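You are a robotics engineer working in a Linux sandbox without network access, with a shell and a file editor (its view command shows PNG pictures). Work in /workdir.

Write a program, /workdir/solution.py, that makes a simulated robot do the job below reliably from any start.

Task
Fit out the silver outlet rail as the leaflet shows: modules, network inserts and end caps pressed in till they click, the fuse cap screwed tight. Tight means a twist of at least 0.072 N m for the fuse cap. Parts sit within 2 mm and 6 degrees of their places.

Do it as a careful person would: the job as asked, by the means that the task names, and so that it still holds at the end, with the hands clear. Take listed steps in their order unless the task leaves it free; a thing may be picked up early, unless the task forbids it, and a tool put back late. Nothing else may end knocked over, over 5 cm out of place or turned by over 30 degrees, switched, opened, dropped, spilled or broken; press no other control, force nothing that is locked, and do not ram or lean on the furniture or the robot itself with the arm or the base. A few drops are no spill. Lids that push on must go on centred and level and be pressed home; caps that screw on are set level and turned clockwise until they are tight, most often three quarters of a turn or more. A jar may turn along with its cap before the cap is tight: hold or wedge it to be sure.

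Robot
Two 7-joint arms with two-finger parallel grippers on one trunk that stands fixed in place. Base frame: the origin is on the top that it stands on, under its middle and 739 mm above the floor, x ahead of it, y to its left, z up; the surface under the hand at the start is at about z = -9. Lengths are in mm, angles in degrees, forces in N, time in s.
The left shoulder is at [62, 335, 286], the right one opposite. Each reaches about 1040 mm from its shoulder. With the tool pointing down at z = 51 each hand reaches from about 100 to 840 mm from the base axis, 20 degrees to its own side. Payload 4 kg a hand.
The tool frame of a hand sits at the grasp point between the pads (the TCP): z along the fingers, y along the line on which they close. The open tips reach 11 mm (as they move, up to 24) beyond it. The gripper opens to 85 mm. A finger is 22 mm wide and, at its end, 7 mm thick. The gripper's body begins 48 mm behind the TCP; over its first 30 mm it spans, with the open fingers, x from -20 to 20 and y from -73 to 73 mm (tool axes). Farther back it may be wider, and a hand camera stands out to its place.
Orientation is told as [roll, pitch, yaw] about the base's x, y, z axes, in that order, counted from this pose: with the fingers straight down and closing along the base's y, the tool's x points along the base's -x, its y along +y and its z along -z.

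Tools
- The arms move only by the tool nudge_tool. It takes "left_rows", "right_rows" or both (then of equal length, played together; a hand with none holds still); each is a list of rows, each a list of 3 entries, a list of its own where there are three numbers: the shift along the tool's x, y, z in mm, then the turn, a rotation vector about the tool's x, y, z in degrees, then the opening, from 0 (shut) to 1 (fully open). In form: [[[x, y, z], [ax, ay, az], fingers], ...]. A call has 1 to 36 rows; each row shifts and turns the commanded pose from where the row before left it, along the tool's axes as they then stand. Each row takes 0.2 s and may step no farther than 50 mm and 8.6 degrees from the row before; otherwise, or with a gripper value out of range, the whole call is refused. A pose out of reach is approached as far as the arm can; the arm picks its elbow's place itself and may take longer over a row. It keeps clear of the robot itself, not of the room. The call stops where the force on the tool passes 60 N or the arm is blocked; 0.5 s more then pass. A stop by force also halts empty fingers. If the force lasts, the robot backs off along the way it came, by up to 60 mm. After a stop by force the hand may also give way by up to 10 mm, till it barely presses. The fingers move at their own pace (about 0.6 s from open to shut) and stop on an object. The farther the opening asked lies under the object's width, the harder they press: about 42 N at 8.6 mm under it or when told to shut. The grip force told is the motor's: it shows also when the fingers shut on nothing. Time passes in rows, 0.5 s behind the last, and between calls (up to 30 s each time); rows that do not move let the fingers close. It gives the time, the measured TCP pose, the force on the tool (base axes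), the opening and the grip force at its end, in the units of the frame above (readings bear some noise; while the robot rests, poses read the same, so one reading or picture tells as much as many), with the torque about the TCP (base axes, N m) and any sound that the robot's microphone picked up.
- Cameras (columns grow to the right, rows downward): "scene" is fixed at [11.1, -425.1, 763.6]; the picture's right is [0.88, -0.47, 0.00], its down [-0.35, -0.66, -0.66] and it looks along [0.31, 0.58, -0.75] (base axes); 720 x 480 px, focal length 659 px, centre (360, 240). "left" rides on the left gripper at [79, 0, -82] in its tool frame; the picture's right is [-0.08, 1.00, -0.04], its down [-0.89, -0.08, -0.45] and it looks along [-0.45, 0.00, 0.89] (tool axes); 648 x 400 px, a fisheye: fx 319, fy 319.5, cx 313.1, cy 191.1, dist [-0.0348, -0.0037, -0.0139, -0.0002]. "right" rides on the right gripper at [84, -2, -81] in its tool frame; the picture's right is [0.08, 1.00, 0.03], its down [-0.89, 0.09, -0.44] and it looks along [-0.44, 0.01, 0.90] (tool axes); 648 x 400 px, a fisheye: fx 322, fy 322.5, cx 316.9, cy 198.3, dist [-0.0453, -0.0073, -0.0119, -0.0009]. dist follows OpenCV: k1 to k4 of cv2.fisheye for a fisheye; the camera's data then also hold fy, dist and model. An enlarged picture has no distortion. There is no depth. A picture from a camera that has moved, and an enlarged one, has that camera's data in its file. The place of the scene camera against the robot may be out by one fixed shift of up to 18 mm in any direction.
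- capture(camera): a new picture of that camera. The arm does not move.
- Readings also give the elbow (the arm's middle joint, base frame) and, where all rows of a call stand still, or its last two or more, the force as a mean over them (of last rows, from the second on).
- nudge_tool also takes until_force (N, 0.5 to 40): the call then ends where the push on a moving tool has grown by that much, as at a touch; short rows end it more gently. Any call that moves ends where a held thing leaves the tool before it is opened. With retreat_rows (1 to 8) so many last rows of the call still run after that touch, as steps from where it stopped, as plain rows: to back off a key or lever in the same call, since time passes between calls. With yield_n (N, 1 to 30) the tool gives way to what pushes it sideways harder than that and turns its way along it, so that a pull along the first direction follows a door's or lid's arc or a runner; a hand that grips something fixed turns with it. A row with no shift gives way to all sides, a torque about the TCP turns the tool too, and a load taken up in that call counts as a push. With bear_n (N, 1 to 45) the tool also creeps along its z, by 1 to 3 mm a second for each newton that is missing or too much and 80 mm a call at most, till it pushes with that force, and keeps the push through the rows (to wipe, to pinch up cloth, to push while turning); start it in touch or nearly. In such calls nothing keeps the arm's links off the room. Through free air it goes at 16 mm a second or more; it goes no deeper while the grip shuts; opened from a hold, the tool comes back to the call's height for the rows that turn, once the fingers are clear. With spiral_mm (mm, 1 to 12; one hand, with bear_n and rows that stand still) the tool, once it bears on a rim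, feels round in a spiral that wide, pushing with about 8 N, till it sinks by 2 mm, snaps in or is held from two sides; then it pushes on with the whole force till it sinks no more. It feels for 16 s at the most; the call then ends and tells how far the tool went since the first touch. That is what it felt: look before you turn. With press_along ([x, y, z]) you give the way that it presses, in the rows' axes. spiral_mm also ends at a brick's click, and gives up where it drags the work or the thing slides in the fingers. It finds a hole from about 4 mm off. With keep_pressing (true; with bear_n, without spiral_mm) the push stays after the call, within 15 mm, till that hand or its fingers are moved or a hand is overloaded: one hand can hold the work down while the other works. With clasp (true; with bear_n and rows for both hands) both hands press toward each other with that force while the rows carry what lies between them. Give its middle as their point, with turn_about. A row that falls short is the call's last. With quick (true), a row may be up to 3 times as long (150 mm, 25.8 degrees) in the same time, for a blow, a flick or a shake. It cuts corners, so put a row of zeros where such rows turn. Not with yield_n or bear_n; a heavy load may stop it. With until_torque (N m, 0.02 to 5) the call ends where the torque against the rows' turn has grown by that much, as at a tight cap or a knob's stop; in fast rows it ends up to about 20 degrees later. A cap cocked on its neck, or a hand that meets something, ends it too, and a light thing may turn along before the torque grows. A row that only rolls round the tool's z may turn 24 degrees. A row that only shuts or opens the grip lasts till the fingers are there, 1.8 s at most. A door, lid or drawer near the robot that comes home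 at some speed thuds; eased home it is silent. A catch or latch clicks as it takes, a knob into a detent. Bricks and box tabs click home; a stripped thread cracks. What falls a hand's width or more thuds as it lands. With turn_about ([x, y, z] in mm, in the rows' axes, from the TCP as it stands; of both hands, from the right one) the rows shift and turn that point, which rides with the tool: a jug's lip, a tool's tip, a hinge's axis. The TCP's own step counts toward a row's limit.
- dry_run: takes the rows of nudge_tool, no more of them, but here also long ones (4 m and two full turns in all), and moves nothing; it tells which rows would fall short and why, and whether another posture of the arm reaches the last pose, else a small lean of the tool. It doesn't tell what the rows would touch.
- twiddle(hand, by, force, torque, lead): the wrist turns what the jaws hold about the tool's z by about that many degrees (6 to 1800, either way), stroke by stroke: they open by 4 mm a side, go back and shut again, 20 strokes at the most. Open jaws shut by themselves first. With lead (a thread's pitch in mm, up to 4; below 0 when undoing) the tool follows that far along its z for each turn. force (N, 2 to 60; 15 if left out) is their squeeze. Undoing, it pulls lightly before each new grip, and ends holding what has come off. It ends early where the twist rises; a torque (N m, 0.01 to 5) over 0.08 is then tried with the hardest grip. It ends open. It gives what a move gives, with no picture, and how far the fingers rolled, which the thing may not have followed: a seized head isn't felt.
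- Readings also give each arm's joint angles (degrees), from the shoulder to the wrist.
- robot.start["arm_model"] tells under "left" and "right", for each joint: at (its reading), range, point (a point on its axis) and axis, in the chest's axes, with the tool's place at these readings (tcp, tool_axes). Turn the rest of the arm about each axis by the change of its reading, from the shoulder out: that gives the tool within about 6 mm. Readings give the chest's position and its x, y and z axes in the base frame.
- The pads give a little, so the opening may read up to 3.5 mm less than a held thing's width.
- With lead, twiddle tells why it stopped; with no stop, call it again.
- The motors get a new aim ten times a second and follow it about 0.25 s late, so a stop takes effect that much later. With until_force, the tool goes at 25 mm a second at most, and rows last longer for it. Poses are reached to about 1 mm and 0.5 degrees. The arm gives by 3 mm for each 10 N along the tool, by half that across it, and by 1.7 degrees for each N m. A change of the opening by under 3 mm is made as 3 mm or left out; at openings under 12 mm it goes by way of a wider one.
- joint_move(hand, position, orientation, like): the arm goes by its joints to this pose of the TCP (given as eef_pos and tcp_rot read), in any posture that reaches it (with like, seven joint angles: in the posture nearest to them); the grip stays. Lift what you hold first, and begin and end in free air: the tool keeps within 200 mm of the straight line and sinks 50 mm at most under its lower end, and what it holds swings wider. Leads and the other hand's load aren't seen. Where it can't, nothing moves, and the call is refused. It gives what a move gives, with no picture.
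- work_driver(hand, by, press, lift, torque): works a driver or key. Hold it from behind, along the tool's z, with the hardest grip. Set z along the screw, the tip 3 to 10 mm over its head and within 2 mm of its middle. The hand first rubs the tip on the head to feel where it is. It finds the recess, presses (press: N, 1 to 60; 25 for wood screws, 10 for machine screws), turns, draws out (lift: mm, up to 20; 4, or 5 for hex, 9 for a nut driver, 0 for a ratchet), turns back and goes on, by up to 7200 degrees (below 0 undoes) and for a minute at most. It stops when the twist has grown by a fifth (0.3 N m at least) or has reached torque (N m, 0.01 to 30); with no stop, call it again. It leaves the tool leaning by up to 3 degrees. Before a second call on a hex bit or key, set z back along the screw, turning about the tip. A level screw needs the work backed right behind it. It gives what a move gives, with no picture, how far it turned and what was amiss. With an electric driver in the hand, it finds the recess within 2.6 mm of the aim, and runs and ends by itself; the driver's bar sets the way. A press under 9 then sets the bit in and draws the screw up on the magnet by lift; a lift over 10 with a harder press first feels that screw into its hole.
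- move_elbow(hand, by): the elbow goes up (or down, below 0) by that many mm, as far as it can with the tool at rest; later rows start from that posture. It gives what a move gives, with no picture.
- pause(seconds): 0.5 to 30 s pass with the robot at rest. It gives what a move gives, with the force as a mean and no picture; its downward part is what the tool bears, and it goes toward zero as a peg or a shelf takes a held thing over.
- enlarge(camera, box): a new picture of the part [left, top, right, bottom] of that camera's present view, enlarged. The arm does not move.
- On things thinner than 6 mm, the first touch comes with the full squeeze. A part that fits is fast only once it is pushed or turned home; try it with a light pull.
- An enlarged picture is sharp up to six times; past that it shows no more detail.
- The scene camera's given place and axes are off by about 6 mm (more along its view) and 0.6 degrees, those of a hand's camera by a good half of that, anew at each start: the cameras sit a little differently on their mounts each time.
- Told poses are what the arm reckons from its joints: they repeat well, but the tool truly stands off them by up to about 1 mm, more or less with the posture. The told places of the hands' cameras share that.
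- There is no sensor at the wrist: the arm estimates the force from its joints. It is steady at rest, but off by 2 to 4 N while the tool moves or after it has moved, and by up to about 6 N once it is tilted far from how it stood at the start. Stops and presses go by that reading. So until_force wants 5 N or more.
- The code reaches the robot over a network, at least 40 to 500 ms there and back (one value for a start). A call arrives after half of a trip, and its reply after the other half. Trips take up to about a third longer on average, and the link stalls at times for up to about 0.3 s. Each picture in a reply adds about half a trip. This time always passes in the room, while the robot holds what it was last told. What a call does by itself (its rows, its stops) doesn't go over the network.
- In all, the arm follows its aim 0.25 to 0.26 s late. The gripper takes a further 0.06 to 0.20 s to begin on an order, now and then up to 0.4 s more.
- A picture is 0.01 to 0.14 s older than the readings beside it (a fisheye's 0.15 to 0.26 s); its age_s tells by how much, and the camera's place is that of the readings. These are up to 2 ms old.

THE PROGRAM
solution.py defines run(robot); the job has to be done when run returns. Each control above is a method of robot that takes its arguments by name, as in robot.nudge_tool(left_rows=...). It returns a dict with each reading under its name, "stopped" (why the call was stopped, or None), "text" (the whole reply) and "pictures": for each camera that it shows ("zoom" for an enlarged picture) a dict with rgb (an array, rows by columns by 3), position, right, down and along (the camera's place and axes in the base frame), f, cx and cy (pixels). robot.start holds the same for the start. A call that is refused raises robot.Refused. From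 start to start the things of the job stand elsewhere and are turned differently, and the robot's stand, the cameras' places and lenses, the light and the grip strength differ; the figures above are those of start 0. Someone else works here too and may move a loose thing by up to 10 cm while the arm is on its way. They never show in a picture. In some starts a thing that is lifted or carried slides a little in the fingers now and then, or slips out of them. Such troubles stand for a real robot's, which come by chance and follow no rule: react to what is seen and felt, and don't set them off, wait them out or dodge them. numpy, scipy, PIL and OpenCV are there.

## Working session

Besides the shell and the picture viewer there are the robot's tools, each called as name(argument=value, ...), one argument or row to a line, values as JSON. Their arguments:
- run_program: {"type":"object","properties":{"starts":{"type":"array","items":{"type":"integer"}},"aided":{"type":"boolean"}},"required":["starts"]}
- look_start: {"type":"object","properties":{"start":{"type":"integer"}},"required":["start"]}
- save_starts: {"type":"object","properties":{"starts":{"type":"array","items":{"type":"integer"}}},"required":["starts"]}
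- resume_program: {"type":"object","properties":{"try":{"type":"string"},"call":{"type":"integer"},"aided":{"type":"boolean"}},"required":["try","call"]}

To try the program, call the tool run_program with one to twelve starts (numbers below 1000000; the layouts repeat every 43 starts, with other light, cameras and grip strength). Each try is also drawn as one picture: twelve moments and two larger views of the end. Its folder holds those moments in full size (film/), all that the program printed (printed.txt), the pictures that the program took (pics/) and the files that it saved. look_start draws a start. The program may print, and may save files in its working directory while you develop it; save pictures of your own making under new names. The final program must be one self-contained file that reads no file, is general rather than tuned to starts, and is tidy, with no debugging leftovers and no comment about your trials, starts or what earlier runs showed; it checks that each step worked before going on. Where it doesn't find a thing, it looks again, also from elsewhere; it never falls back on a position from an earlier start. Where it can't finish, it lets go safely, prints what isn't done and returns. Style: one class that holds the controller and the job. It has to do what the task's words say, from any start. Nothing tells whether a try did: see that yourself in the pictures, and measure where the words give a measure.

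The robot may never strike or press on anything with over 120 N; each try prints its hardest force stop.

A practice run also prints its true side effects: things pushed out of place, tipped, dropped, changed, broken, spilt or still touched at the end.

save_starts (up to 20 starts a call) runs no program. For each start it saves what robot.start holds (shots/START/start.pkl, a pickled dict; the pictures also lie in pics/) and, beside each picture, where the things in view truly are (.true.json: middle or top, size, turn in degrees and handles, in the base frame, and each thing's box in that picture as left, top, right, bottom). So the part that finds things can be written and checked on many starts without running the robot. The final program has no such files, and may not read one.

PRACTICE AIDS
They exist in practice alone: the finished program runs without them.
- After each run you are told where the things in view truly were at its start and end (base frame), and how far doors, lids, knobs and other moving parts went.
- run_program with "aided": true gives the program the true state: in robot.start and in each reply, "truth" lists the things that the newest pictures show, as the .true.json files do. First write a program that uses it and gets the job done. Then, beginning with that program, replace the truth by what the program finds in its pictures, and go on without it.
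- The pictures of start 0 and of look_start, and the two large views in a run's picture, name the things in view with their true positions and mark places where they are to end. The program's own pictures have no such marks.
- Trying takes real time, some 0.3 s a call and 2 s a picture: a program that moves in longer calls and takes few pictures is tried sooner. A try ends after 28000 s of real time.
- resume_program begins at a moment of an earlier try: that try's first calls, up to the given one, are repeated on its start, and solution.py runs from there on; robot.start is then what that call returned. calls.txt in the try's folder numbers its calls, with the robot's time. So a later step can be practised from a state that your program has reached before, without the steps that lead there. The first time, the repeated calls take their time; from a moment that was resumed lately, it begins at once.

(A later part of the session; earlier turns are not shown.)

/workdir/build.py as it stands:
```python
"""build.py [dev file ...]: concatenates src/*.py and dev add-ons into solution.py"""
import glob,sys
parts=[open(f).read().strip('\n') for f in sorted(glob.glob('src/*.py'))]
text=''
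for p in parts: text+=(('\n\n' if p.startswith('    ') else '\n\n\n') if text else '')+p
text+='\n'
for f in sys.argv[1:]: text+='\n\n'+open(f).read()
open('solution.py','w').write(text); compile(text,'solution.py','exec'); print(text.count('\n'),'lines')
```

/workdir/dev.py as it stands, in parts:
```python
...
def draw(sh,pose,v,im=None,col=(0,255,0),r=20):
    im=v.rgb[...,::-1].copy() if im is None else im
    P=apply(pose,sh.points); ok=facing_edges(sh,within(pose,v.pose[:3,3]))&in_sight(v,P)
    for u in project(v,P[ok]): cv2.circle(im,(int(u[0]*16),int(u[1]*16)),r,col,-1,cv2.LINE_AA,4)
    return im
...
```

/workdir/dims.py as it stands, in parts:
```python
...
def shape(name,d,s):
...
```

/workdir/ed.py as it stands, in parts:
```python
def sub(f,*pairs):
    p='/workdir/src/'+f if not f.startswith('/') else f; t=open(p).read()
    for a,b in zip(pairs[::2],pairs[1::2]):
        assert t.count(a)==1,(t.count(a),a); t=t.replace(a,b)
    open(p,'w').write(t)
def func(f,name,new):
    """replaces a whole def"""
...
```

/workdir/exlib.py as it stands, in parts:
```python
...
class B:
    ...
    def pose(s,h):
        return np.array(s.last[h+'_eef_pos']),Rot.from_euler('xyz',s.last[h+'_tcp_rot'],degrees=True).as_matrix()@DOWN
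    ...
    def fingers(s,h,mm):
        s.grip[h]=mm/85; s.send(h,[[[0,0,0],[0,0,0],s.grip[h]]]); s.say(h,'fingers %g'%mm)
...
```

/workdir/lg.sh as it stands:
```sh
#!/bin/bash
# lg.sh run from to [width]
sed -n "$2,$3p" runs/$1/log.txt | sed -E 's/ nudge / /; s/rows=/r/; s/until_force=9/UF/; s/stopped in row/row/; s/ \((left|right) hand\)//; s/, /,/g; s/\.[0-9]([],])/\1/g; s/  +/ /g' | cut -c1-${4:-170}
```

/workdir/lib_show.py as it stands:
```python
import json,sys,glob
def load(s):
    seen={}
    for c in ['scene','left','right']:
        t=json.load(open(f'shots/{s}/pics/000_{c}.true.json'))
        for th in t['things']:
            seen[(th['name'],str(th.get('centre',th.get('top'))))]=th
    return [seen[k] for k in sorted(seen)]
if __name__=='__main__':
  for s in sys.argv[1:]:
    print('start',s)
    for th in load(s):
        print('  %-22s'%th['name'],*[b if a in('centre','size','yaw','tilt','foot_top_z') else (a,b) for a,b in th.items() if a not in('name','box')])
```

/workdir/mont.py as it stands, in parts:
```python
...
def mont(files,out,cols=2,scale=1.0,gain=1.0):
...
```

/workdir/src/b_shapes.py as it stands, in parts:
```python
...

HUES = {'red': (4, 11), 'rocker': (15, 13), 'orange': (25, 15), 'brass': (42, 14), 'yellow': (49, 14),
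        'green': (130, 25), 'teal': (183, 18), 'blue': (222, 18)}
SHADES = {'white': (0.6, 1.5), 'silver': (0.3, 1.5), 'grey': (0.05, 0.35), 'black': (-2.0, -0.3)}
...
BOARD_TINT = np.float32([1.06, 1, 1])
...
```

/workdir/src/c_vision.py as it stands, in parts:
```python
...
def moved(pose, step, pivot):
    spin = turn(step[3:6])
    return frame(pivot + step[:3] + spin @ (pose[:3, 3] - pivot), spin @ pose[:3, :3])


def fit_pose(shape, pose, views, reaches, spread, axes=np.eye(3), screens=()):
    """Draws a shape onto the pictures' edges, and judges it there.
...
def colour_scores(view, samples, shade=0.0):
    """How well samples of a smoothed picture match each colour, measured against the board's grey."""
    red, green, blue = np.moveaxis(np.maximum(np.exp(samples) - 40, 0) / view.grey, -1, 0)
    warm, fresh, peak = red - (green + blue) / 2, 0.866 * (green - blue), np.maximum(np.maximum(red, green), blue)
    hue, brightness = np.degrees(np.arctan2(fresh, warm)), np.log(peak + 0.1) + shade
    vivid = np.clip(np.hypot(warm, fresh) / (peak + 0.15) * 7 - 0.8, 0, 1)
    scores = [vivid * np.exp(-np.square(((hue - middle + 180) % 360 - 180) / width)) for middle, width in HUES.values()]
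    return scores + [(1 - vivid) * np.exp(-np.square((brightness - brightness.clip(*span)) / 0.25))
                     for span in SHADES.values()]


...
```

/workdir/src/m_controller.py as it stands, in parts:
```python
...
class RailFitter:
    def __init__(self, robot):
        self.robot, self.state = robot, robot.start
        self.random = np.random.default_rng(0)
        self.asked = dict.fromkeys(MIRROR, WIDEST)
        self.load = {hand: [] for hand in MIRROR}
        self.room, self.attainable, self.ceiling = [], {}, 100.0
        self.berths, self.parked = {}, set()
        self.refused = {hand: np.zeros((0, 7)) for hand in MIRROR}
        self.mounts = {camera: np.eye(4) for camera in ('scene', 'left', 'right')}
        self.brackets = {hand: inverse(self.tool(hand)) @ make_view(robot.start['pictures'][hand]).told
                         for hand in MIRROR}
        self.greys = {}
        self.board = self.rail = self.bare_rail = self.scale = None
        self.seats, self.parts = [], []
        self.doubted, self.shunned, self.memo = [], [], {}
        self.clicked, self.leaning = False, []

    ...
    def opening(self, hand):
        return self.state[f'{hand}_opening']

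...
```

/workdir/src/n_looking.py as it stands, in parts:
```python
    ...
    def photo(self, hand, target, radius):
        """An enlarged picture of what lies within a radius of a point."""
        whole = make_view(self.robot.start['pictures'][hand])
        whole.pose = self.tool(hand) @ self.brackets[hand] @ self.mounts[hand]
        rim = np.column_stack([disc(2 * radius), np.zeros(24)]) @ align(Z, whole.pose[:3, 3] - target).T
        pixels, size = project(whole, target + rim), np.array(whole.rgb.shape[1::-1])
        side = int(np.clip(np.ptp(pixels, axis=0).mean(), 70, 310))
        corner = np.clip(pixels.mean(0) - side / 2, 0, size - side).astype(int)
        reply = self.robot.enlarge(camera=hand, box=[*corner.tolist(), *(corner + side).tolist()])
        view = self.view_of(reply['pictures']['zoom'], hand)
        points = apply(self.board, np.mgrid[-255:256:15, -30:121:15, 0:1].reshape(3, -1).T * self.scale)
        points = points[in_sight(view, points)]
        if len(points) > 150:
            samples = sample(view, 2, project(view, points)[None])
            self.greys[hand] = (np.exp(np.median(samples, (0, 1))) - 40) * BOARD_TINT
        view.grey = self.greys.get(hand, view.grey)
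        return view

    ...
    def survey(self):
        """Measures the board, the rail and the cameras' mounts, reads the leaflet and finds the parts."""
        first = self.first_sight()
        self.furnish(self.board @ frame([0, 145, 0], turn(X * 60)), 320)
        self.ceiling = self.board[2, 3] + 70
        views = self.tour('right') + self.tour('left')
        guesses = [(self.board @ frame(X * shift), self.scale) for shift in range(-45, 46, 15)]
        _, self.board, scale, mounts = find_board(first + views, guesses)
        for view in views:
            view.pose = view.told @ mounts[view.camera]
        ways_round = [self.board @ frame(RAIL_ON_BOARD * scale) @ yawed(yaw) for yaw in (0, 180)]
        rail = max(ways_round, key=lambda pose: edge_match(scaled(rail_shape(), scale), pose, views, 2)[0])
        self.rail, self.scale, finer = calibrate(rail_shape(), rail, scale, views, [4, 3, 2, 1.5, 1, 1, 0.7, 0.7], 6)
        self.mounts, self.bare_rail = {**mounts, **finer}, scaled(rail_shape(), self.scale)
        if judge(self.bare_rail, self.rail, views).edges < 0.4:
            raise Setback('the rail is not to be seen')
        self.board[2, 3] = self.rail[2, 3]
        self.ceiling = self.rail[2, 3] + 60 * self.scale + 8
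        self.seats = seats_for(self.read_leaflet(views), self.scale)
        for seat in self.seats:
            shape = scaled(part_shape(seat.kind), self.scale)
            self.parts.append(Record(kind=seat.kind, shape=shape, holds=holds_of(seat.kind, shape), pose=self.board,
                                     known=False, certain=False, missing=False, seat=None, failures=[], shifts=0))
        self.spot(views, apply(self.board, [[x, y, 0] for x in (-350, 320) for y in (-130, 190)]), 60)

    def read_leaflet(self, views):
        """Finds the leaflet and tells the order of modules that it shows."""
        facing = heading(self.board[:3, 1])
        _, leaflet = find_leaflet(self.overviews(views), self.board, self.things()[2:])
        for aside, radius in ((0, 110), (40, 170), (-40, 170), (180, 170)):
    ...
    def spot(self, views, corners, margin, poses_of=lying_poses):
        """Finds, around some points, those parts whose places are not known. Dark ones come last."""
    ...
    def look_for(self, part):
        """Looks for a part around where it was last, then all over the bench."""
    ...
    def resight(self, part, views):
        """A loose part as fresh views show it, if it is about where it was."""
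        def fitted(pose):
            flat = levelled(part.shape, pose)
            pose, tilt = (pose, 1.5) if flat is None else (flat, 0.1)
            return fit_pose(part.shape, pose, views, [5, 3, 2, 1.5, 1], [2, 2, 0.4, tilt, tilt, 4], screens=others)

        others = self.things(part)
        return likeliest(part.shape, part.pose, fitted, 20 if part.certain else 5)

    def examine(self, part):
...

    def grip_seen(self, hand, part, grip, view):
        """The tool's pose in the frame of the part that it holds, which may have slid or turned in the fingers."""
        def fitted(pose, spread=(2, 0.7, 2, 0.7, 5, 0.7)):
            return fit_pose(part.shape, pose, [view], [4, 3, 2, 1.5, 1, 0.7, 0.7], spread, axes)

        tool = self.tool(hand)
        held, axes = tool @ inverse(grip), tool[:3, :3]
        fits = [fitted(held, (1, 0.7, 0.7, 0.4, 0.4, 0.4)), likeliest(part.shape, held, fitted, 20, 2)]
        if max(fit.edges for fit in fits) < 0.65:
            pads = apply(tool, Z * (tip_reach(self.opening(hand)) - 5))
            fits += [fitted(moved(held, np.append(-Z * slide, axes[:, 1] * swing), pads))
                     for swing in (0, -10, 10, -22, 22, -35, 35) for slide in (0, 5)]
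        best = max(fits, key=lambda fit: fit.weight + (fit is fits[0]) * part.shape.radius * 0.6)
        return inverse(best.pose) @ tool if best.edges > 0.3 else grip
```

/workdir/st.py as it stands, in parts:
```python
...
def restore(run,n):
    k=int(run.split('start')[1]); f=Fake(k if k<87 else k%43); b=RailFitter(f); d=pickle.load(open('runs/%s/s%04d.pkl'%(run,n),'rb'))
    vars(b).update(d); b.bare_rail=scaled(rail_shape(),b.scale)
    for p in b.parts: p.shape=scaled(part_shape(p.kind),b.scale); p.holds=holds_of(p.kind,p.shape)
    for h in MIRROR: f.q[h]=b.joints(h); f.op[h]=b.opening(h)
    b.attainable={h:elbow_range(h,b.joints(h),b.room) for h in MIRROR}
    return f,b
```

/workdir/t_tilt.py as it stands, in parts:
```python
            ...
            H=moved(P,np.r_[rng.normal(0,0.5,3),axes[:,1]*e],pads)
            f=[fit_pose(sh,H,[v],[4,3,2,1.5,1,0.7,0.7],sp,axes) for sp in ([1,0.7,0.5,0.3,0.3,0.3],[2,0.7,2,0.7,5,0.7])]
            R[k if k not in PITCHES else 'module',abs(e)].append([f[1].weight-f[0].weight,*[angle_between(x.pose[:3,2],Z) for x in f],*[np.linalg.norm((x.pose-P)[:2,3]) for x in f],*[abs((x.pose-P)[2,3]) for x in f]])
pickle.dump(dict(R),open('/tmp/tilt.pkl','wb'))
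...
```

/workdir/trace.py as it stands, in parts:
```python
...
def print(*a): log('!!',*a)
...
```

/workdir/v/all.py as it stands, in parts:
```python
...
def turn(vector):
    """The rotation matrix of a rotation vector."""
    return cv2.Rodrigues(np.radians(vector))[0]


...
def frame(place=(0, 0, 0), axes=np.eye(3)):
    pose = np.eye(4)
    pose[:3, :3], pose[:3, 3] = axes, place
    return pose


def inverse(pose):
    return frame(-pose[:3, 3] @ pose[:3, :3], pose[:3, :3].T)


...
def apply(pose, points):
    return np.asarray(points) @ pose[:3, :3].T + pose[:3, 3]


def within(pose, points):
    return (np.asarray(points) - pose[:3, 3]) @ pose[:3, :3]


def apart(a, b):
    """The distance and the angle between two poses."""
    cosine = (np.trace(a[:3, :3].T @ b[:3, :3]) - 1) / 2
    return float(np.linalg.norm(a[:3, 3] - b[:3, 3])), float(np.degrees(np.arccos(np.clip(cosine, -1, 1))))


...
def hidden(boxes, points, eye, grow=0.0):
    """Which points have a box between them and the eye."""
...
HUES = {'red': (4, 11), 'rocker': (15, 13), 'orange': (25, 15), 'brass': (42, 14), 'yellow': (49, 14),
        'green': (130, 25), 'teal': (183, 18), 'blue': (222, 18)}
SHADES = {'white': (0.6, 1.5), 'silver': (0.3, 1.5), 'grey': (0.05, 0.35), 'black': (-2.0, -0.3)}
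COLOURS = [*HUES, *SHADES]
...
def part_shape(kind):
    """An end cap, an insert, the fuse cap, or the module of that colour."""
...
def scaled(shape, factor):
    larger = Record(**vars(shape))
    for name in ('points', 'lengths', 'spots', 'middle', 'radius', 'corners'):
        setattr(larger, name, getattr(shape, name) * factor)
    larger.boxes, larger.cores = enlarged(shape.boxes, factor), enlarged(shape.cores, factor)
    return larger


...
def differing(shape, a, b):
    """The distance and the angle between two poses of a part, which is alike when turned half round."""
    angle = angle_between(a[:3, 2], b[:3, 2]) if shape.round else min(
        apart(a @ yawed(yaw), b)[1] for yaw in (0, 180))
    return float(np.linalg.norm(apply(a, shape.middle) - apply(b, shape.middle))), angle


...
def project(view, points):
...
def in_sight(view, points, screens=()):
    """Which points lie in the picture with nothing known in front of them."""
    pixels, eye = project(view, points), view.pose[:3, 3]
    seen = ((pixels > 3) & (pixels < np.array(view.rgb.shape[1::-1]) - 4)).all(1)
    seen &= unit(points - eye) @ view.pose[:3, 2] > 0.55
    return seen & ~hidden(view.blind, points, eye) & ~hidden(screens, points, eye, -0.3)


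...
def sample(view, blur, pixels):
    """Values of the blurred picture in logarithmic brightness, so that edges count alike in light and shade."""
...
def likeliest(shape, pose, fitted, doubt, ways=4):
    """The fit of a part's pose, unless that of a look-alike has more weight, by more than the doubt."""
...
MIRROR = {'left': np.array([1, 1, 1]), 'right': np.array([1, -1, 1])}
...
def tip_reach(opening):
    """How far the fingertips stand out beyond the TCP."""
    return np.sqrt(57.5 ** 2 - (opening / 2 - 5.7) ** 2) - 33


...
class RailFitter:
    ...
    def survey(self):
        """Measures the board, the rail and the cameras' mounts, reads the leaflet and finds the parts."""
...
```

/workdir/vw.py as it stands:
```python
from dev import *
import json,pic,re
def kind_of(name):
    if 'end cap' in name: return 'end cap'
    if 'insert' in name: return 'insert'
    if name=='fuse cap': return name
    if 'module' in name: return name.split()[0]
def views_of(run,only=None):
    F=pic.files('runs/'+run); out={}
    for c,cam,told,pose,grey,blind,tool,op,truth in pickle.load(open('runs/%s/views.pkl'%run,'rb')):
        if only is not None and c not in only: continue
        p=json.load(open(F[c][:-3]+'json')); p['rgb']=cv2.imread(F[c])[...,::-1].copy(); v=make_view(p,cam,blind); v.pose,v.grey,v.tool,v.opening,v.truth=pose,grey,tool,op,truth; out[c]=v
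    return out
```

View /tmp/a.png

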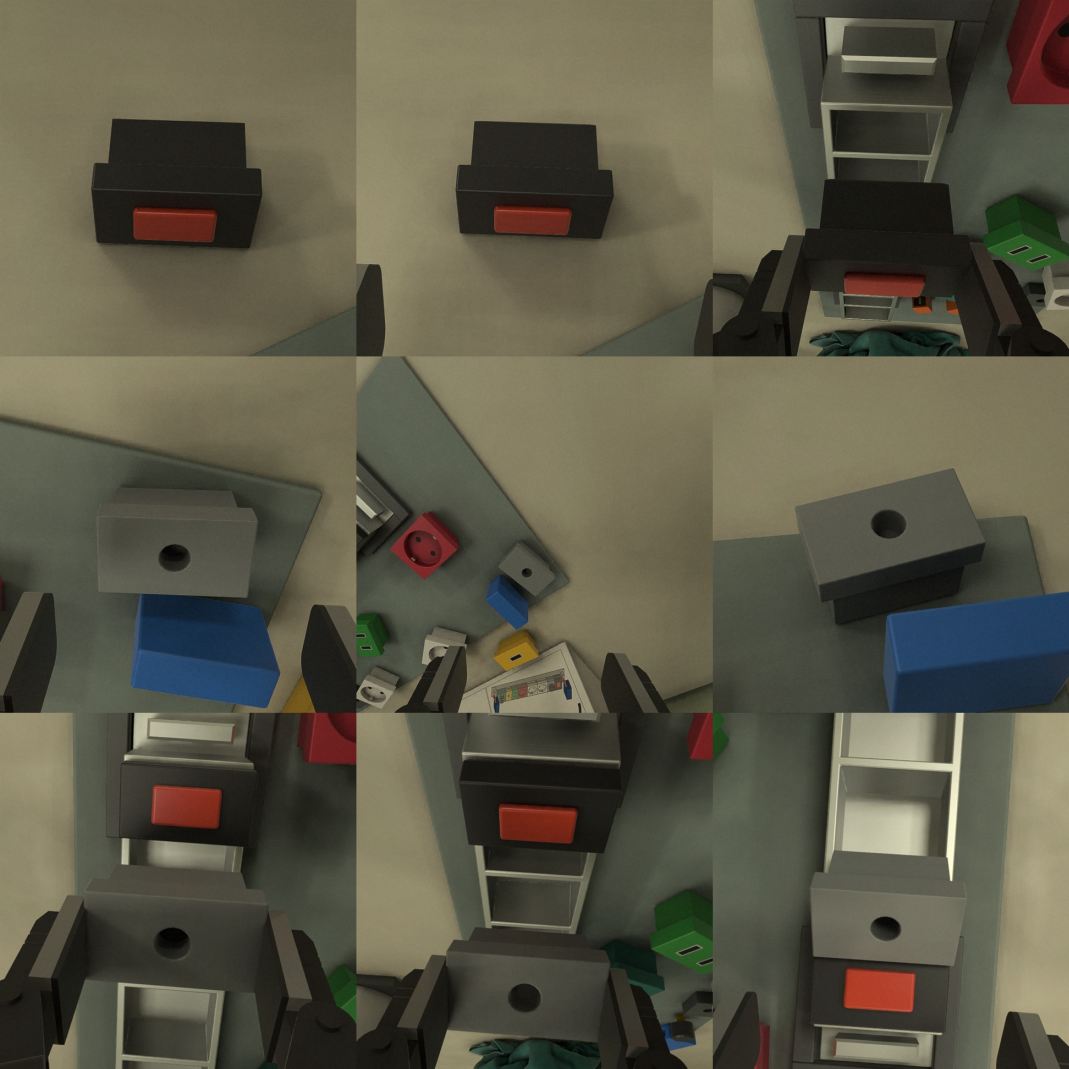

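```bash
cd /workdir && cat > t_hue.py <<'E'
from vw import *
import collections
H=collections.defaultdict(list)
for d in sorted(sum((glob.glob('runs/%s_*'%a) for a in sys.argv[1:]),[])):
    ss=sorted(glob.glob(d+'/s0*.pkl'))
    if not ss or not os.path.exists(d+'/views.pkl'): continue
    S=pickle.load(open(ss[0],'rb')); n=int(ss[0][-8:-4]); V=views_of(d[5:],range(n+1))
    G=np.array([v.grey for v in V.values()]); out={}
    for p in S['parts']:
        if not p.known:
            if d.endswith('219'): p.pose=frame([325,25,12-16],turn(Z*1))
            else: continue
        sh=scaled(part_shape(p.kind),S['scale'])
        for v in V.values():
            P=apply(p.pose,sh.spots); N=sh.facing@p.pose[:3,:3].T; ok=(N[:,2]>0.8)&in_sight(v,P)&~hidden(sh.cores,sh.spots,within(p.pose,v.pose[:3,3]),-.4)
            for c in set(sh.colours[ok]):
                k=ok&(sh.colours==c)
                if k.sum()<8: continue
                r,g,b=np.median(np.exp(sample(v,.8,project(v,P[k])[None])[0])-40,0)/v.grey; w,f,pk=r-(g+b)/2,.866*(g-b),max(r,g,b)
                h=np.degrees(np.arctan2(f,w)); name=COLOURS[c]
                out.setdefault((name,v.camera),[]).append((h-HUES[name][0]+180)%360-180 if name in HUES else 100*np.log(pk+.1))
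                if name not in HUES: out.setdefault((name+' sat',v.camera),[]).append(100*np.hypot(w,f)/(pk+.15))
    for (k,c),v in out.items(): H[k].append(np.median(v))
    print(d[5:],[np.ptp(np.log([v.grey[2]/v.grey[1] for v in V.values() if v.camera==c])).round(2).item() for c in MIRROR],end='; ')
print()
for k,v in H.items(): print(k,HUES.get(k) or SHADES.get(k),len(v),np.percentile(v,[0,5,25,50,75,95,100]).round())
E
python t_hue.py 026 027 028 029 036
```

```text
027_start0 [0.019999999552965164, 0.019999999552965164]; 027_start2 [0.009999999776482582, 0.019999999552965164]; 027_start3 [0.029999999329447746, 0.05999999865889549]; 027_start49 [0.009999999776482582, 0.019999999552965164]; 027_start55 [0.019999999552965164, 0.019999999552965164]; 027_start58 [0.029999999329447746, 0.029999999329447746]; 028_start103 [0.009999999776482582, 0.019999999552965164]; 029_start100 [0.019999999552965164, 0.029999999329447746]; 029_start101 [0.019999999552965164, 0.009999999776482582]; 029_start102 [0.029999999329447746, 0.05000000074505806]; 029_start104 [0.019999999552965164, 0.009999999776482582]; 029_start105 [0.03999999910593033, 0.05000000074505806]; 029_start107 [0.009999999776482582, 0.019999999552965164]; 029_start110 [0.019999999552965164, 0.009999999776482582]; 036_start215 [0.009999999776482582, 0.019999999552965164]; 036_start216 [0.029999999329447746, 0.019999999552965164]; 036_start217 [0.009999999776482582, 0.03999999910593033]; 036_start218 [0.019999999552965164, 0.07000000029802322]; 036_start219 [0.019999999552965164, 0.009999999776482582]; 036_start220 [0.029999999329447746, 0.019999999552965164]; 036_start221 [0.009999999776482582, 0.05000000074505806]; 
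rocker (15, 13) 20 [-11.  -7.  -5.  -2.  -1.   4.   5.]
black (-2.0, -0.3) 42 [-86. -73. -65. -54. -43. -25.  -4.]
black sat None 42 [ 1.  1.  2.  3.  5.  7. 19.]
grey (0.05, 0.35) 36 [-69. -23.  14.  20.  26.  35.  51.]
grey sat None 36 [ 0.  1.  2.  3.  4.  6. 10.]
white (0.6, 1.5) 42 [54. 57. 64. 72. 76. 80. 85.]
white sat None 42 [1. 2. 2. 3. 5. 7. 7.]
red (4, 11) 40 [-15.  -8.  -4.  -1.   2.   5.   9.]
green (130, 25) 40 [-9. -6. -3.  1.  3.  9.  9.]
yellow (49, 14) 39 [-8. -6. -4. -1.  0.  2.  3.]
teal (183, 18) 42 [-6. -5. -1.  1.  4.  8. 10.]
orange (25, 15) 38 [-8. -6. -3. -1.  2.  5. 12.]
blue (222, 18) 42 [-6. -6. -3. -1.  1.  2.  3.]
brass (42, 14) 10 [-4. -4. -0.  2.  3.  8. 12.]
```

```bash
cd /workdir && cat t_surv.py; sed -i 's/R\[k if k not in PITCHES else .module.,abs(e)\].append(\[f\[1\].weight-f\[0\].weight/R[k if k not in PITCHES else "module",int(abs(e))].append([100*(f[1].edges-f[0].edges)/; s/\[1,0.7,0.5,0.3,0.3,0.3\]/[1,0.7,0.7,0.4,0.4,0.4]/; s/,\*\[abs((x.pose-P)\[2,3\]) for x in f\]\]/,f[0].edges,f[1].edges]/' t_tilt.py; sed -i "s/,'tilt',np.percentile.*/,'steady',np.percentile(a[:,5],[0,10,50,90,100]).round(2),'loose',np.percentile(a[:,6],[0,10,50]).round(2))/" t_tilt.py; python t_tilt.py
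```

```text
from fake import *
from vw import views_of
import resource
run=sys.argv[1]; k=int(run.split('start')[1])
import json,pic
F=sorted(glob.glob('runs/%s/pics/*.png'%run))
f=Fake(k%43)
for p in F[:3]:
    c=p.split('_')[-1][:-4]; d=json.load(open(p[:-3]+'json')); d['rgb']=cv2.imread(p)[...,::-1].copy(); f.start['pictures'][c]=d
b=RailFitter(f); V=list(views_of(run).values())[:13]
for v in V: v.pose=v.told
b.tour=lambda h:[v for v in V[:12] if v.camera==h]; b.look_at=lambda *a:V[12:13]
m=lambda:resource.getrusage(0).ru_maxrss//1000
print(m()); t=time.time(); b.survey(); print(m(),time.time()-t,b.rail[:3,3],b.scale,[(p.kind,apply(p.pose,p.shape.middle).round()) for p in b.parts])
('end cap', 0) 45 dw [-1.  1.  5. 14.] steady [0.57 0.64 0.75 0.8  0.81] loose [0.6  0.66 0.77]
('end cap', 4) 45 dw [ 4. 18. 36. 46.] steady [0.32 0.37 0.54 0.72 0.81] loose [0.6  0.65 0.76]
('end cap', 8) 45 dw [ 6. 35. 45. 53.] steady [0.24 0.3  0.38 0.66 0.76] loose [0.51 0.6  0.72]
('fuse cap', 0) 9 dw [-0.  1.  3.  3.] steady [0.47 0.49 0.54 0.64 0.64] loose [0.5  0.51 0.55]
('fuse cap', 4) 9 dw [ 0.  5. 17. 23.] steady [0.38 0.39 0.48 0.53 0.54] loose [0.39 0.43 0.52]
('fuse cap', 8) 9 dw [ 1.  2. 14. 19.] steady [0.26 0.31 0.47 0.51 0.51] loose [0.45 0.45 0.49]
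('insert', 0) 24 dw [-1.  1.  3. 26.] steady [0.57 0.63 0.78 0.85 0.87] loose [0.59 0.64 0.79]
('insert', 4) 24 dw [ 1. 15. 21. 25.] steady [0.42 0.52 0.63 0.7  0.74] loose [0.58 0.62 0.79]
('insert', 8) 24 dw [ 6. 16. 32. 45.] steady [0.42 0.46 0.54 0.63 0.72] loose [0.56 0.58 0.75]
('module', 0) 58 dw [-0.  0.  2.  7.] steady [0.59 0.67 0.77 0.83 0.87] loose [0.61 0.68 0.77]
('module', 4) 58 dw [17. 25. 35. 38.] steady [0.35 0.41 0.5  0.59 0.83] loose [0.61 0.67 0.77]
('module', 8) 58 dw [26. 38. 48. 53.] steady [0.24 0.28 0.39 0.48 0.72] loose [0.61 0.67 0.77]
```

```bash
cd /workdir && python - <<'E'
from ed import *
sub('b_shapes.py',"""HUES = {'red': (4, 11), 'rocker': (15, 13), 'orange': (25, 15), 'brass': (42, 14), 'yellow': (49, 14),
        'green': (130, 25), 'teal': (183, 18), 'blue': (222, 18)}""","""HUES = {'red': (1, 21), 'rocker': (13, 21), 'orange': (25, 21), 'brass': (43, 21), 'yellow': (48, 19),
        'green': (130, 30), 'teal': (184, 25), 'blue': (221, 23)}""")
sub('c_vision.py',"np.exp(-np.square(((hue - middle + 180) % 360 - 180) / width)) for middle, width in HUES.values()]","np.exp(-np.square(np.square(((hue - middle + 180) % 360 - 180) / width)))\n              for middle, width in HUES.values()]")
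func('n_looking.py','grip_seen','''
    def grip_seen(self, hand, part, grip, view):
        """The tool's pose in the frame of the part that it holds, which may have slid or turned in the fingers.

        The hand shades the part, so only edges count, and the more of a change they tell, the plainer they must be.
        """
        def fitted(pose, spread=(1, 0.7, 0.7, 0.4, 0.4, 0.4)):
            return fit_pose(part.shape, pose, [view], [4, 3, 2, 1.5, 1, 0.7, 0.7], spread, axes)

        def slipped(slide, swing):
            return fitted(moved(held, np.append(-Z * slide, axes[:, 1] * swing), pads), (2, 0.7, 2, 0.7, 5, 0.7))

        tool = self.tool(hand)
        held, axes, pads = tool @ inverse(grip), tool[:3, :3], apply(tool, Z * (tip_reach(self.opening(hand)) - 5))
        fits = [fitted(held), slipped(0, 0)]
        if max(fit.edges for fit in fits) < 0.65:
            fits += [slipped(slide, swing) for slide in (0, 5) for swing in (0, -10, 10, -22, 22, -35, 35)]
        best = max(fits, key=lambda fit: fit.edges + 0.06 * (fit is fits[0]) - 0.003 * apart(held, fit.pose)[1])
        if best.edges < 0.3:
            return grip
        return inverse(likeliest(part.shape, best.pose, fitted, 20, 2).pose) @ tool
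''')
sub('n_looking.py',"""        if len(points) > 150:
            samples = sample(view, 2, project(view, points)[None])
            self.greys[hand] = (np.exp(np.median(samples, (0, 1))) - 40) * BOARD_TINT
        view.grey = self.greys.get(hand, view.grey)
        return view""","""        view.grey = np.median(self.greys[hand] or [view.grey], 0)
        if len(points) > 150 and radius > 80:
            samples = sample(view, 2, project(view, points)[None])
            view.grey = (np.exp(np.median(samples, (0, 1))) - 40) * BOARD_TINT
            self.greys[hand].append(view.grey)
        return view""",
'''"""An enlarged picture of what lies within a radius of a point."""''','''"""An enlarged picture of what lies within a radius of a point, with the board's grey as it shows there."""''',
"""        return likeliest(part.shape, part.pose, fitted, 20 if part.certain else 5)
""","""        sighting = likeliest(part.shape, part.pose, fitted, 20 if part.certain else 5)
        sighting.credible |= sighting.edges > 0.68
        return sighting
""",
"""for y in (-130, 190)]), 60)
""","""for y in (-130, 190)]), 60)
        for part in self.parts:
            if not part.known:
                with contextlib.suppress(Setback):
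                    self.look_for(part)
""")
sub('m_controller.py',"self.greys = {}","self.greys = {hand: [] for hand in MIRROR}")
E
cat > t_sp.py <<'E'
from st import *
from vw import views_of
run,n,calls=sys.argv[1],int(sys.argv[2]),list(map(int,sys.argv[3:]))
f,b=restore(run,n); V=[v for c,v in views_of(run,range(calls[0],calls[1]+1)).items()]; print([v.grey for v in V])
p=[p for p in b.parts if not(p.known or p.seat)]; aim=apply(p[0].pose,p[0].shape.middle)*[1,1,0]+b.board[2,3]*Z
for v in V: j=b.resight(p[0],[v]); print(j.edges,j.colours)
b.spot(V,[aim],210); print([(q.kind,q.known,apply(q.pose,q.shape.middle)) for q in p])
mont([draw(p[0].shape,p[0].pose,v,r=8) for v in V],'/tmp/a.png',2,0.8)
E
python t_sp.py 036_start219 106 107 114
```

```text
[array([67.23, 66.72, 39.73], dtype=float32), array([81.74, 79.52, 66.31], dtype=float32)]
0.36933607794454515 0.006512680747624638
0.3466976823755539 0.4760720089998763
[('grey', False, array([406.98,  86.69,  51.15])), ('red', True, array([325.09,  25.08,  10.97]))]
```

```bash
cd /workdir && sed -i 's/print(\[v.grey for v in V\])/V[0].grey=np.float32([90,88,74])/' t_sp.py && python t_sp.py 036_start219 106 107 114; python - <<'E'
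t=open('t_surv.py').read()
t=t[:t.index('m=lambda')]+'''b.look_for=lambda p:None
t=time.time(); b.survey(); S=pickle.load(open(sorted(glob.glob('runs/%s/s0*.pkl'%run))[0],'rb'))
print(run,'%.0fs'%(time.time()-t),[(p.kind,p.known,np.round(d)) for p in b.parts for d in [min(differing(p.shape,p.pose,q.pose) for q in S['parts'] if q.kind==p.kind)] if d[0]>3 or d[1]>8],'unsure',[p.kind for p in b.parts if not p.certain])
'''
open('t_surv.py','w').write(t)
E
ls runs | grep "^029\|^036" | xargs -P2 -n1 python t_surv.py
```

```text
0.36933607794454515 0.9043703426607143
0.3466976823755539 0.4760720089998763
[('grey', True, array([407.17,  87.56,  11.11])), ('red', True, array([325.09,  25.08,  10.97]))]
029_start100 37s [] unsure ['insert', 'end cap']
029_start101 43s [] unsure ['insert', 'insert']
029_start104 42s [] unsure ['insert', 'insert', 'end cap', 'end cap']
029_start102 48s [('fuse cap', True, array([7., 1.])), ('insert', True, array([  2., 163.])), ('end cap', True, array([  0., 180.]))] unsure ['insert', 'insert', 'end cap']
029_start105 35s [('insert', True, array([  1., 179.])), ('end cap', True, array([  0., 180.]))] unsure ['insert', 'end cap']
029_start107 37s [] unsure ['insert']
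029_start110 36s [] unsure ['insert', 'insert', 'end cap', 'end cap']
036_start215 40s [] unsure ['insert']
036_start216 39s [] unsure ['insert', 'insert', 'end cap']
036_start217 39s [('insert', True, array([  3., 176.])), ('insert', True, array([  1., 174.]))] unsure ['insert', 'insert', 'end cap', 'end cap']
036_start218 42s [] unsure ['insert', 'end cap']
036_start219 40s [('red', True, array([175.,  88.]))] unsure ['end cap']
036_start220 45s [('insert', True, array([  1., 180.]))] unsure ['insert', 'insert', 'end cap']
036_start221 45s [] unsure ['grey', 'insert', 'insert', 'end cap', 'end cap']
```

```bash
cd /workdir && cat > ctx.sh <<'E'
#!/bin/bash
# ctx.sh run line [before] [after]: the non-call lines around a log line
grep -n -v "^#" runs/$1/log.txt | grep -B${3:-3} -A${4:-8} "^$2:" | grep -v "resight.*moved.*" --line-buffered -c >/dev/null
k=$(sed -n "$2p" runs/$1/log.txt | sed -E 's/^!! ([a-z ]*):.*/\1/')
grep -n -v "^#" runs/$1/log.txt | grep "$k" | grep -v ":== " | grep -B${3:-2} -A${4:-2} "^$2:" | sed -E 's/  +/ /g' | cut -c1-150
E
chmod +x ctx.sh; ./ctx.sh 036_start216 35 3 1; ./ctx.sh 036_start216 232 2 1; grep -o "fuse cap \[[^;]*" runs/036_start216/log.txt runs/029_start102/log.txt; grep -A8 '"fuse cap"' shots/102/pics/000_*.true.json | tr -d ' \n' | sed 's/shots[^ ]*\?json[-:]//' | cut -c1-10;  ./ctx.sh 036_start218 57 2 1; ./ctx.sh 036_start221 110 2 1; ./lg.sh 036_start219 540 560 150; ./ctx.sh 036_start219 554 0 3; python - <<'E'
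import lib_show
print([t['centre'] for t in lib_show.load(102)[-1] if t['name']=='fuse cap'] if isinstance(lib_show.load(102),tuple) else [t['centre'] for t in lib_show.load(102) if t['name']=='fuse cap'])
E
```

```text
28: @40 spot 28s black [389 206 19] t1; grey [505 363 18] t1; white [377 133 18] t0; white [445 69 18] t0; red [422 324 18] t0; green [513 242 18] t1;
30: plan 0s black left seat press w 31 cost 2.1 lean 1>0 tilt 1>0
34: @44 resight black 0.08/0.21/-221 0.10/0.26/-272 moved 1.7 1.3 tilt 0 
35:!! black: it is not where it was
45: @48 spot 1s black [418 214 21] t0;
226: plan 1s fuse cap left seat press w 24 cost 2.2 lean 3>0 tilt 3>0
231: @201 resight fuse cap 0.01/0.35/-68 0.13/0.40/-61 0.01/0.40/-63 moved 2.3 3.5 tilt 0 
232:!! fuse cap: it is not where it was
241: @207 spot 1s fuse cap [490 -34 12] t179;
runs/036_start216/log.txt:fuse cap [454 -10  14] t3
runs/036_start216/log.txt:fuse cap [490 -34  12] t179
runs/029_start102/log.txt:fuse cap [ 418 -339    8] t0
{"time_s":
49: plan 6s black left detour w 52 cost 5.2 lean 40>45 tilt 85>0
56: @66 resight black 0.18/0.28/-200 0.13/0.31/-257 moved 1.1 3.5 tilt 84 
57:!! black: it is not where it was
72: @73 spot 3s black [308 -22 12] t84;
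105: plan 1s grey left seat press w 48 cost 2.2 lean 5>0 tilt 5>0
109: @90 resight grey 0.33/0.92/36 0.31/0.78/-24 moved 0.5 4.6 tilt 0 
110:!! grey: it is not where it was
117: @94 spot 1s grey NONE;
 plan 2s insert right detour w 17 cost 6.0 lean 35>55 tilt 90>0
#389 1149s set_fingers<pick r r1 [349,-327,85] [0,0,30] F [-1,-0,-1] op 31.1 
#390 1151s assume<swing joint r [376,-390,174] [-14,0,-8] F [0,-0,-0] op 31.1 q [-50 47 -88 118 56 84 111] dq 1 
#391 1154s assume<swing joint r [238,-383,132] [-41,14,-58] F [1,-3,0] op 31.1 q [-35 48 -53 116 31 84 85] dq 1 
#392 1156s assume<swing joint r [183,-336,144] [-62,-15,-105] F [3,-3,-2] op 31.1 q [-21 48 -20 115 6 82 59] dq 0 
#393 1158s assume<swing joint r [231,-299,117] [-39,-49,-165] F [3,-3,-0] op 31.1 q [ -5 48 16 114 -20 81 34] dq 1 
#394 1160s assume<swing joint r [357,-340,87] [0,-35,119] F [0,-2,-0] op 31.1 q [ 8 47 47 113 -45 78 7] dq 2 
#395 1162s move<travel r r2 [356,-341,87] [-0,-35,119] F [0,-1,-0] op 31.1 
 @466 resight insert 0.89/0.82/102 0.84/0.62/82 0.61/0.65/39 0.63/0.53/35 moved 0.7 0.1 tilt 90 
#396 1163s move<pick r r2 [356,-341,64] [0,-35,120] F [-0,-2,0] op 31.1 
#397 1166s feel<pick r r9 UF [356,-340,24] [0,-35,119] F [0,-3,-0] op 31.1 
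#398 1167s set_fingers<pick r r1 [355,-340,24] [0,-35,119] F [0,-3,-0] op 0.0 
#399 1168s set_fingers<let_go r r1 [355,-340,23] [0,-35,119] F [0,-3,-0] op 22.9 
#400 1170s move<withdraw r r5 [356,-340,89] [0,-35,119] F [0,-1,-0] op 22.9 
!! insert: the fingers did not close on it
== @471 insert 1170s
#401 1173s assume<swing joint r [304,-315,119] [21,-11,116] F [-0,-1,-1] op 22.9 q [ 41 37 56 120 -26 66 -29] dq 1 
#402 1175s assume<swing joint r [296,-302,156] [17,13,120] F [-0,-2,-0] op 22.9 q [ 75 28 68 127 -8 55 -63] dq 1 
#403 1178s assume<swing joint r [307,-254,181] [-0,25,119] F [-1,-1,-0] op 22.9 q [109 19 79 133 10 44 -98] dq 0 
#404 1179s move<travel r r2 [306,-254,181] [-0,25,119] F [-0,0,-0] op 22.9 
#405 1183s assume<swing joint r [306,-308,188] [17,5,134] F [-1,-1,0] op 22.9 q [ 80 30 84 124 -14 62 -33] dq 2 
554:!! insert: the fingers did not close on it
564: @480 spot 1s insert [ 373 -258 5] t91?;
571: @488 resight insert 0.69/0.78/116 0.61/0.65/78 0.42/0.70/12 0.51/0.60/34 moved 1.0 0.7 tilt 90 
572: plan 2s insert right detour w 17 cost 5.9 lean 30>60 tilt 90>0
[[418.0, -339.0, 12.0]]
```

```bash
cd /workdir && python build.py trace.py && wc -l solution.py src/*.py && ls runs | tail -12
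```

```text
2142 lines
  2142 solution.py
   148 src/a_geometry.py
   244 src/b_shapes.py
   250 src/c_vision.py
   180 src/c_vision2.py
   190 src/d_arm.py
    14 src/e_room.py
    87 src/f_holds.py
   263 src/m_controller.py
   262 src/n_looking.py
   134 src/o_planning.py
   223 src/p_handling.py
    48 src/q_job.py
  4185 total
033_start104
034_start104
035_start104
036_start215
036_start216
036_start217
036_start218
036_start219
036_start220
036_start221
037_start218
038_start218
```

```bash
cd /workdir && cat src/q_job.py && cat trace.py && cat build.py
```

```text
    # ----- The job -----

    def advance(self, seat):
        """Takes the next step toward having a seat's part home. A part that has got lost is dealt with first."""
        part = next((part for part in self.parts if part.seat is seat), None)
        if part and part.shape.round:
            return self.screw_tight(part)
        if part:
            return self.press_home(part)
        place = self.rail @ frame(seat.place)
        part = min((part for part in self.parts if part.kind == seat.kind and not part.seat),
                   key=lambda part: (part.missing and not part.known, part.known, apart(part.pose, place)[0]))
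        if not part.known:
            self.look_for(part)
        if not part.certain:
            self.examine(part)
        if part.known:
            self.carry(*self.next_carry(part, seat))

    def complete(self, seat):
        """Works at a seat until its part is home, if the module that holds the seat is."""
        ready = all(other.done for other in self.seats if other.kind == HOSTS.get(seat.kind))
        for _ in range(12 * ready):
            try:
                if not seat.done:
                    self.advance(seat)
            except Setback as setback:
                print(f'{seat.kind}: {setback}')

    def fit_out(self):
        """Does the job, comes back to what has not worked, and ends with the hands clear."""
        for _ in range(3):
            try:
                if not self.seats:
                    self.survey()
            except Setback as setback:
                print(setback)
        for seat in self.seats * 3:
            self.complete(seat)
        for hand in self.berths:
            with contextlib.suppress(Setback):
                self.park(hand)
        left = [seat.kind for seat in self.seats if not seat.done] if self.seats else ['everything']
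        print(f'Not done: {", ".join(left)}.' if left else 'The rail is fitted out.')


def run(robot):
    RailFitter(robot).fit_out()
import pickle,time,sys
np.set_printoptions(precision=2,suppress=True,linewidth=200)
LOG=open('log.txt','w',buffering=1)
import builtins,traceback
def log(*a): builtins.print(*a,file=LOG)
_command=RailFitter.command
CALLS=[0]
def command(self,control,**a):
    h=a.get('hand') or ('left' if 'left_rows' in a else 'right' if 'right_rows' in a else getattr(self,'_h','left')); self._h=h
    f=sys._getframe(1); names=[]
    while f and len(names)<6:
        if f.f_code.co_name not in('play','steer','stay','<lambda>'): names.append(f.f_code.co_name)
        f=f.f_back
    CALLS[0]+=1
    opts={k:(len(v) if k.endswith('rows') else v) for k,v in a.items() if k not in('hand','position','orientation','like','press_along')}
    try: r=_command(self,control,**a)
    except Setback as e:
        log('#%d REFUSED'%CALLS[0],control,h,e,np.round(a.get('like',0)),self.joints(h).round()); raise
    l=self.state
    extra=[x.split("; the commanded")[0].replace("the force on the tool changed by as much as was asked","touch")[:200] for x in l['text'].split('\n') if not x.startswith(('time','left_','right_','chest','left joints','right joints','stops so far','hardest'))]
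    log('#%d %.0fs'%(CALLS[0],l['time']),'<'.join(names[:2]),control[:5],h[0],*['%s=%s'%(k.replace('left_','').replace('right_',''),v) for k,v in opts.items()],l[h+'_eef_pos'],l[h+'_tcp_rot'],'F',l[h+'_contact_force'],'op',l[h+'_opening'],
        *(['q',self.joints(h).round().astype(int),'dq %.0f'%abs(self.joints(h)-a['like']).max()] if 'like' in a else []),*(['T',l[h+'_torque']] if control=='twiddle' or 'until_torque' in a else []),extra or '')
    return r
RailFitter.command=command
def true_board(T):
    bd=[t for t in T if 'board' in t['name']][0]; s=bd['size'][0]/540
    return frame([*bd['centre'][:2],bd['foot_top_z'][0]+6*s],turn(Z*bd['yaw'])),s
def kind_of(name):
    if 'end cap' in name: return 'end cap'
    if 'insert' in name: return 'insert'
    if name=='fuse cap': return name
    if 'module' in name: return name.split()[0]
class Spy:
    def __init__(s,r): s.r=r; s.start=r.start; s.Refused=r.Refused; s.n=0; s.truth=[]
    def __getattr__(s,k):
        def call(**a):
            o=getattr(s.r,k)(**a); s.n+=1
            if k=='enlarge': s.truth=o.get('truth') or []
            return o
        return call
def tr(self,kind,c):
    T=[t for t in self.robot.truth if kind_of(t['name'])==kind or t['name']==kind]
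    if not T: return ''
    t=min(T,key=lambda t:np.linalg.norm(t['centre']-c)); return 'err %s tilt %s yaw %s'%((c-t['centre']).round(1),t['tilt'],t['yaw'])
def wrap(name,after=None,before=None):
    f=getattr(RailFitter,name)
    def g(self,*a,**k):
        try: b=before(self,*a) if before else None
        except Exception as e: b=None; log('HOOK',name,repr(e))
        o=f(self,*a,**k)
        try:
            if after: after(self,o,b,*a)
        except Exception as e: log('HOOK',name,repr(e))
        return o
    g.__code__=g.__code__.replace(co_name='play'); setattr(RailFitter,name,g)
_judge=judge; LAST=[]
def judge(*a,**k):
    o=_judge(*a,**k); LAST.append(o); del LAST[:-20]; return o
def js(n=4): return ' '.join('%.2f/%.2f/%d'%(j.edges,j.colours,j.weight) for j in LAST[:n])
clear=lambda *a:LAST.clear()
wrap('resight',lambda s,o,b,p,v:log('  @%d resight'%s.robot.n,p.kind,js(),'moved %.1f %.1f'%differing(p.shape,p.pose,o.pose),'tilt %.0f'%angle_between(Z,o.pose[:3,2]),tr(s,p.kind,apply(o.pose,p.shape.middle))),clear)
wrap('grip_seen',lambda s,o,b,h,p,g,v:log('  @%d grip'%s.robot.n,p.kind,js(3),len(LAST),'best %.2f'%max(j.edges for j in LAST),'d',(apply(inverse(o),p.shape.middle)-apply(inverse(g),p.shape.middle)).round(1),turn_of(o[:3,:3].T@g[:3,:3]).round(1),tr(s,p.kind,apply(s.tool(h)@inverse(o),p.shape.middle))),clear)
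wrap('refit_rail',lambda s,o,b,*a:log('  @%d rail'%s.robot.n,js(2),'d',within(b,s.rail[:3,3]).round(1),'yaw %.2f'%heading(s.rail[:3,0]),tr(s,'outlet rail',apply(s.rail,Z*17*s.scale))),lambda s,*a:(clear(),s.rail.copy())[1])
wrap('next_carry',lambda s,o,b,*a:log('  plan %.0fs'%(time.process_time()-b),o[0].kind,o[1].hand,'seat' if o[1].seat else 'detour','press' if o[1].presses else '','w %.0f cost %.1f'%(o[1].hold.width,o[1].cost),'lean %.0f>%.0f'%tuple(angle_between((p@o[1].grip)[:3,2],-Z) for p in (o[0].pose,o[1].end)),'tilt %.0f>%.0f'%tuple(angle_between(p[:3,2],Z) for p in (o[0].pose,o[1].end))),lambda *a:time.process_time())
wrap('line_up',lambda s,o,b,p,pl:log('  home',o[:3,3].round(1),'mouth %.1f'%(o[2,3]+pl.seat.entry)))
wrap('come_over',lambda s,o,b,*a:log('  home',o[1][:3,3].round(1)))
wrap('spot',lambda s,o,b,*a:log('  @%d spot %.0fs'%(s.robot.n,time.process_time()-b[1]),*['%s %s t%.0f%s;'%(p.kind,apply(p.pose,p.shape.middle).round().astype(int),angle_between(Z,p.pose[:3,2]),'' if p.certain else '?') if p.known else p.kind+' NONE;' for p in b[0]]),lambda s,*a:([p for p in s.parts if not(p.known or p.seat)],time.process_time()))
def snap(s,seat):
    import resource; log('== @%d'%s.robot.n,seat.kind,'%.0fs'%s.state['time'],*(['%dMB'%(resource.getrusage(0).ru_maxrss/1e3)] if seat.kind=='end cap' else []))
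    d={k:v for k,v in vars(s).items() if k not in('robot','attainable','state','parts','memo')}
    d['parts']=[Record(**{k:v for k,v in vars(p).items() if k not in('holds','shape','failures')},failures=[]) for p in s.parts]; d.pop('bare_rail')
    d['state']={k:v for k,v in s.state.items() if k not in('pictures','truth')}
    pickle.dump(cvt(d),open('s%04d.pkl'%s.robot.n,'wb'))
def cvt(d): return d
wrap('advance',None,snap)
VIEWS=[]
def keep(s,v,b,*a):
    VIEWS.append((s.robot.n,v.camera,v.told,v.pose,v.grey,v.blind,s.tool(v.camera),s.opening(v.camera),s.robot.truth)); pickle.dump(VIEWS,open('views.pkl','wb'))
wrap('photo',keep)
_print=print
def print(*a): log('!!',*a)
def run(robot):
    try: RailFitter(Spy(robot)).fit_out()
    except BaseException as e: log('CRASH',traceback.format_exc(limit=-4)); builtins.print('CRASH',repr(e)[:100])
"""build.py [dev file ...]: concatenates src/*.py and dev add-ons into solution.py"""
import glob,sys
parts=[open(f).read().strip('\n') for f in sorted(glob.glob('src/*.py'))]
text=''
for p in parts: text+=(('\n\n' if p.startswith('    ') else '\n\n\n') if text else '')+p
text+='\n'
for f in sys.argv[1:]: text+='\n\n'+open(f).read()
open('solution.py','w').write(text); compile(text,'solution.py','exec'); print(text.count('\n'),'lines')
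```

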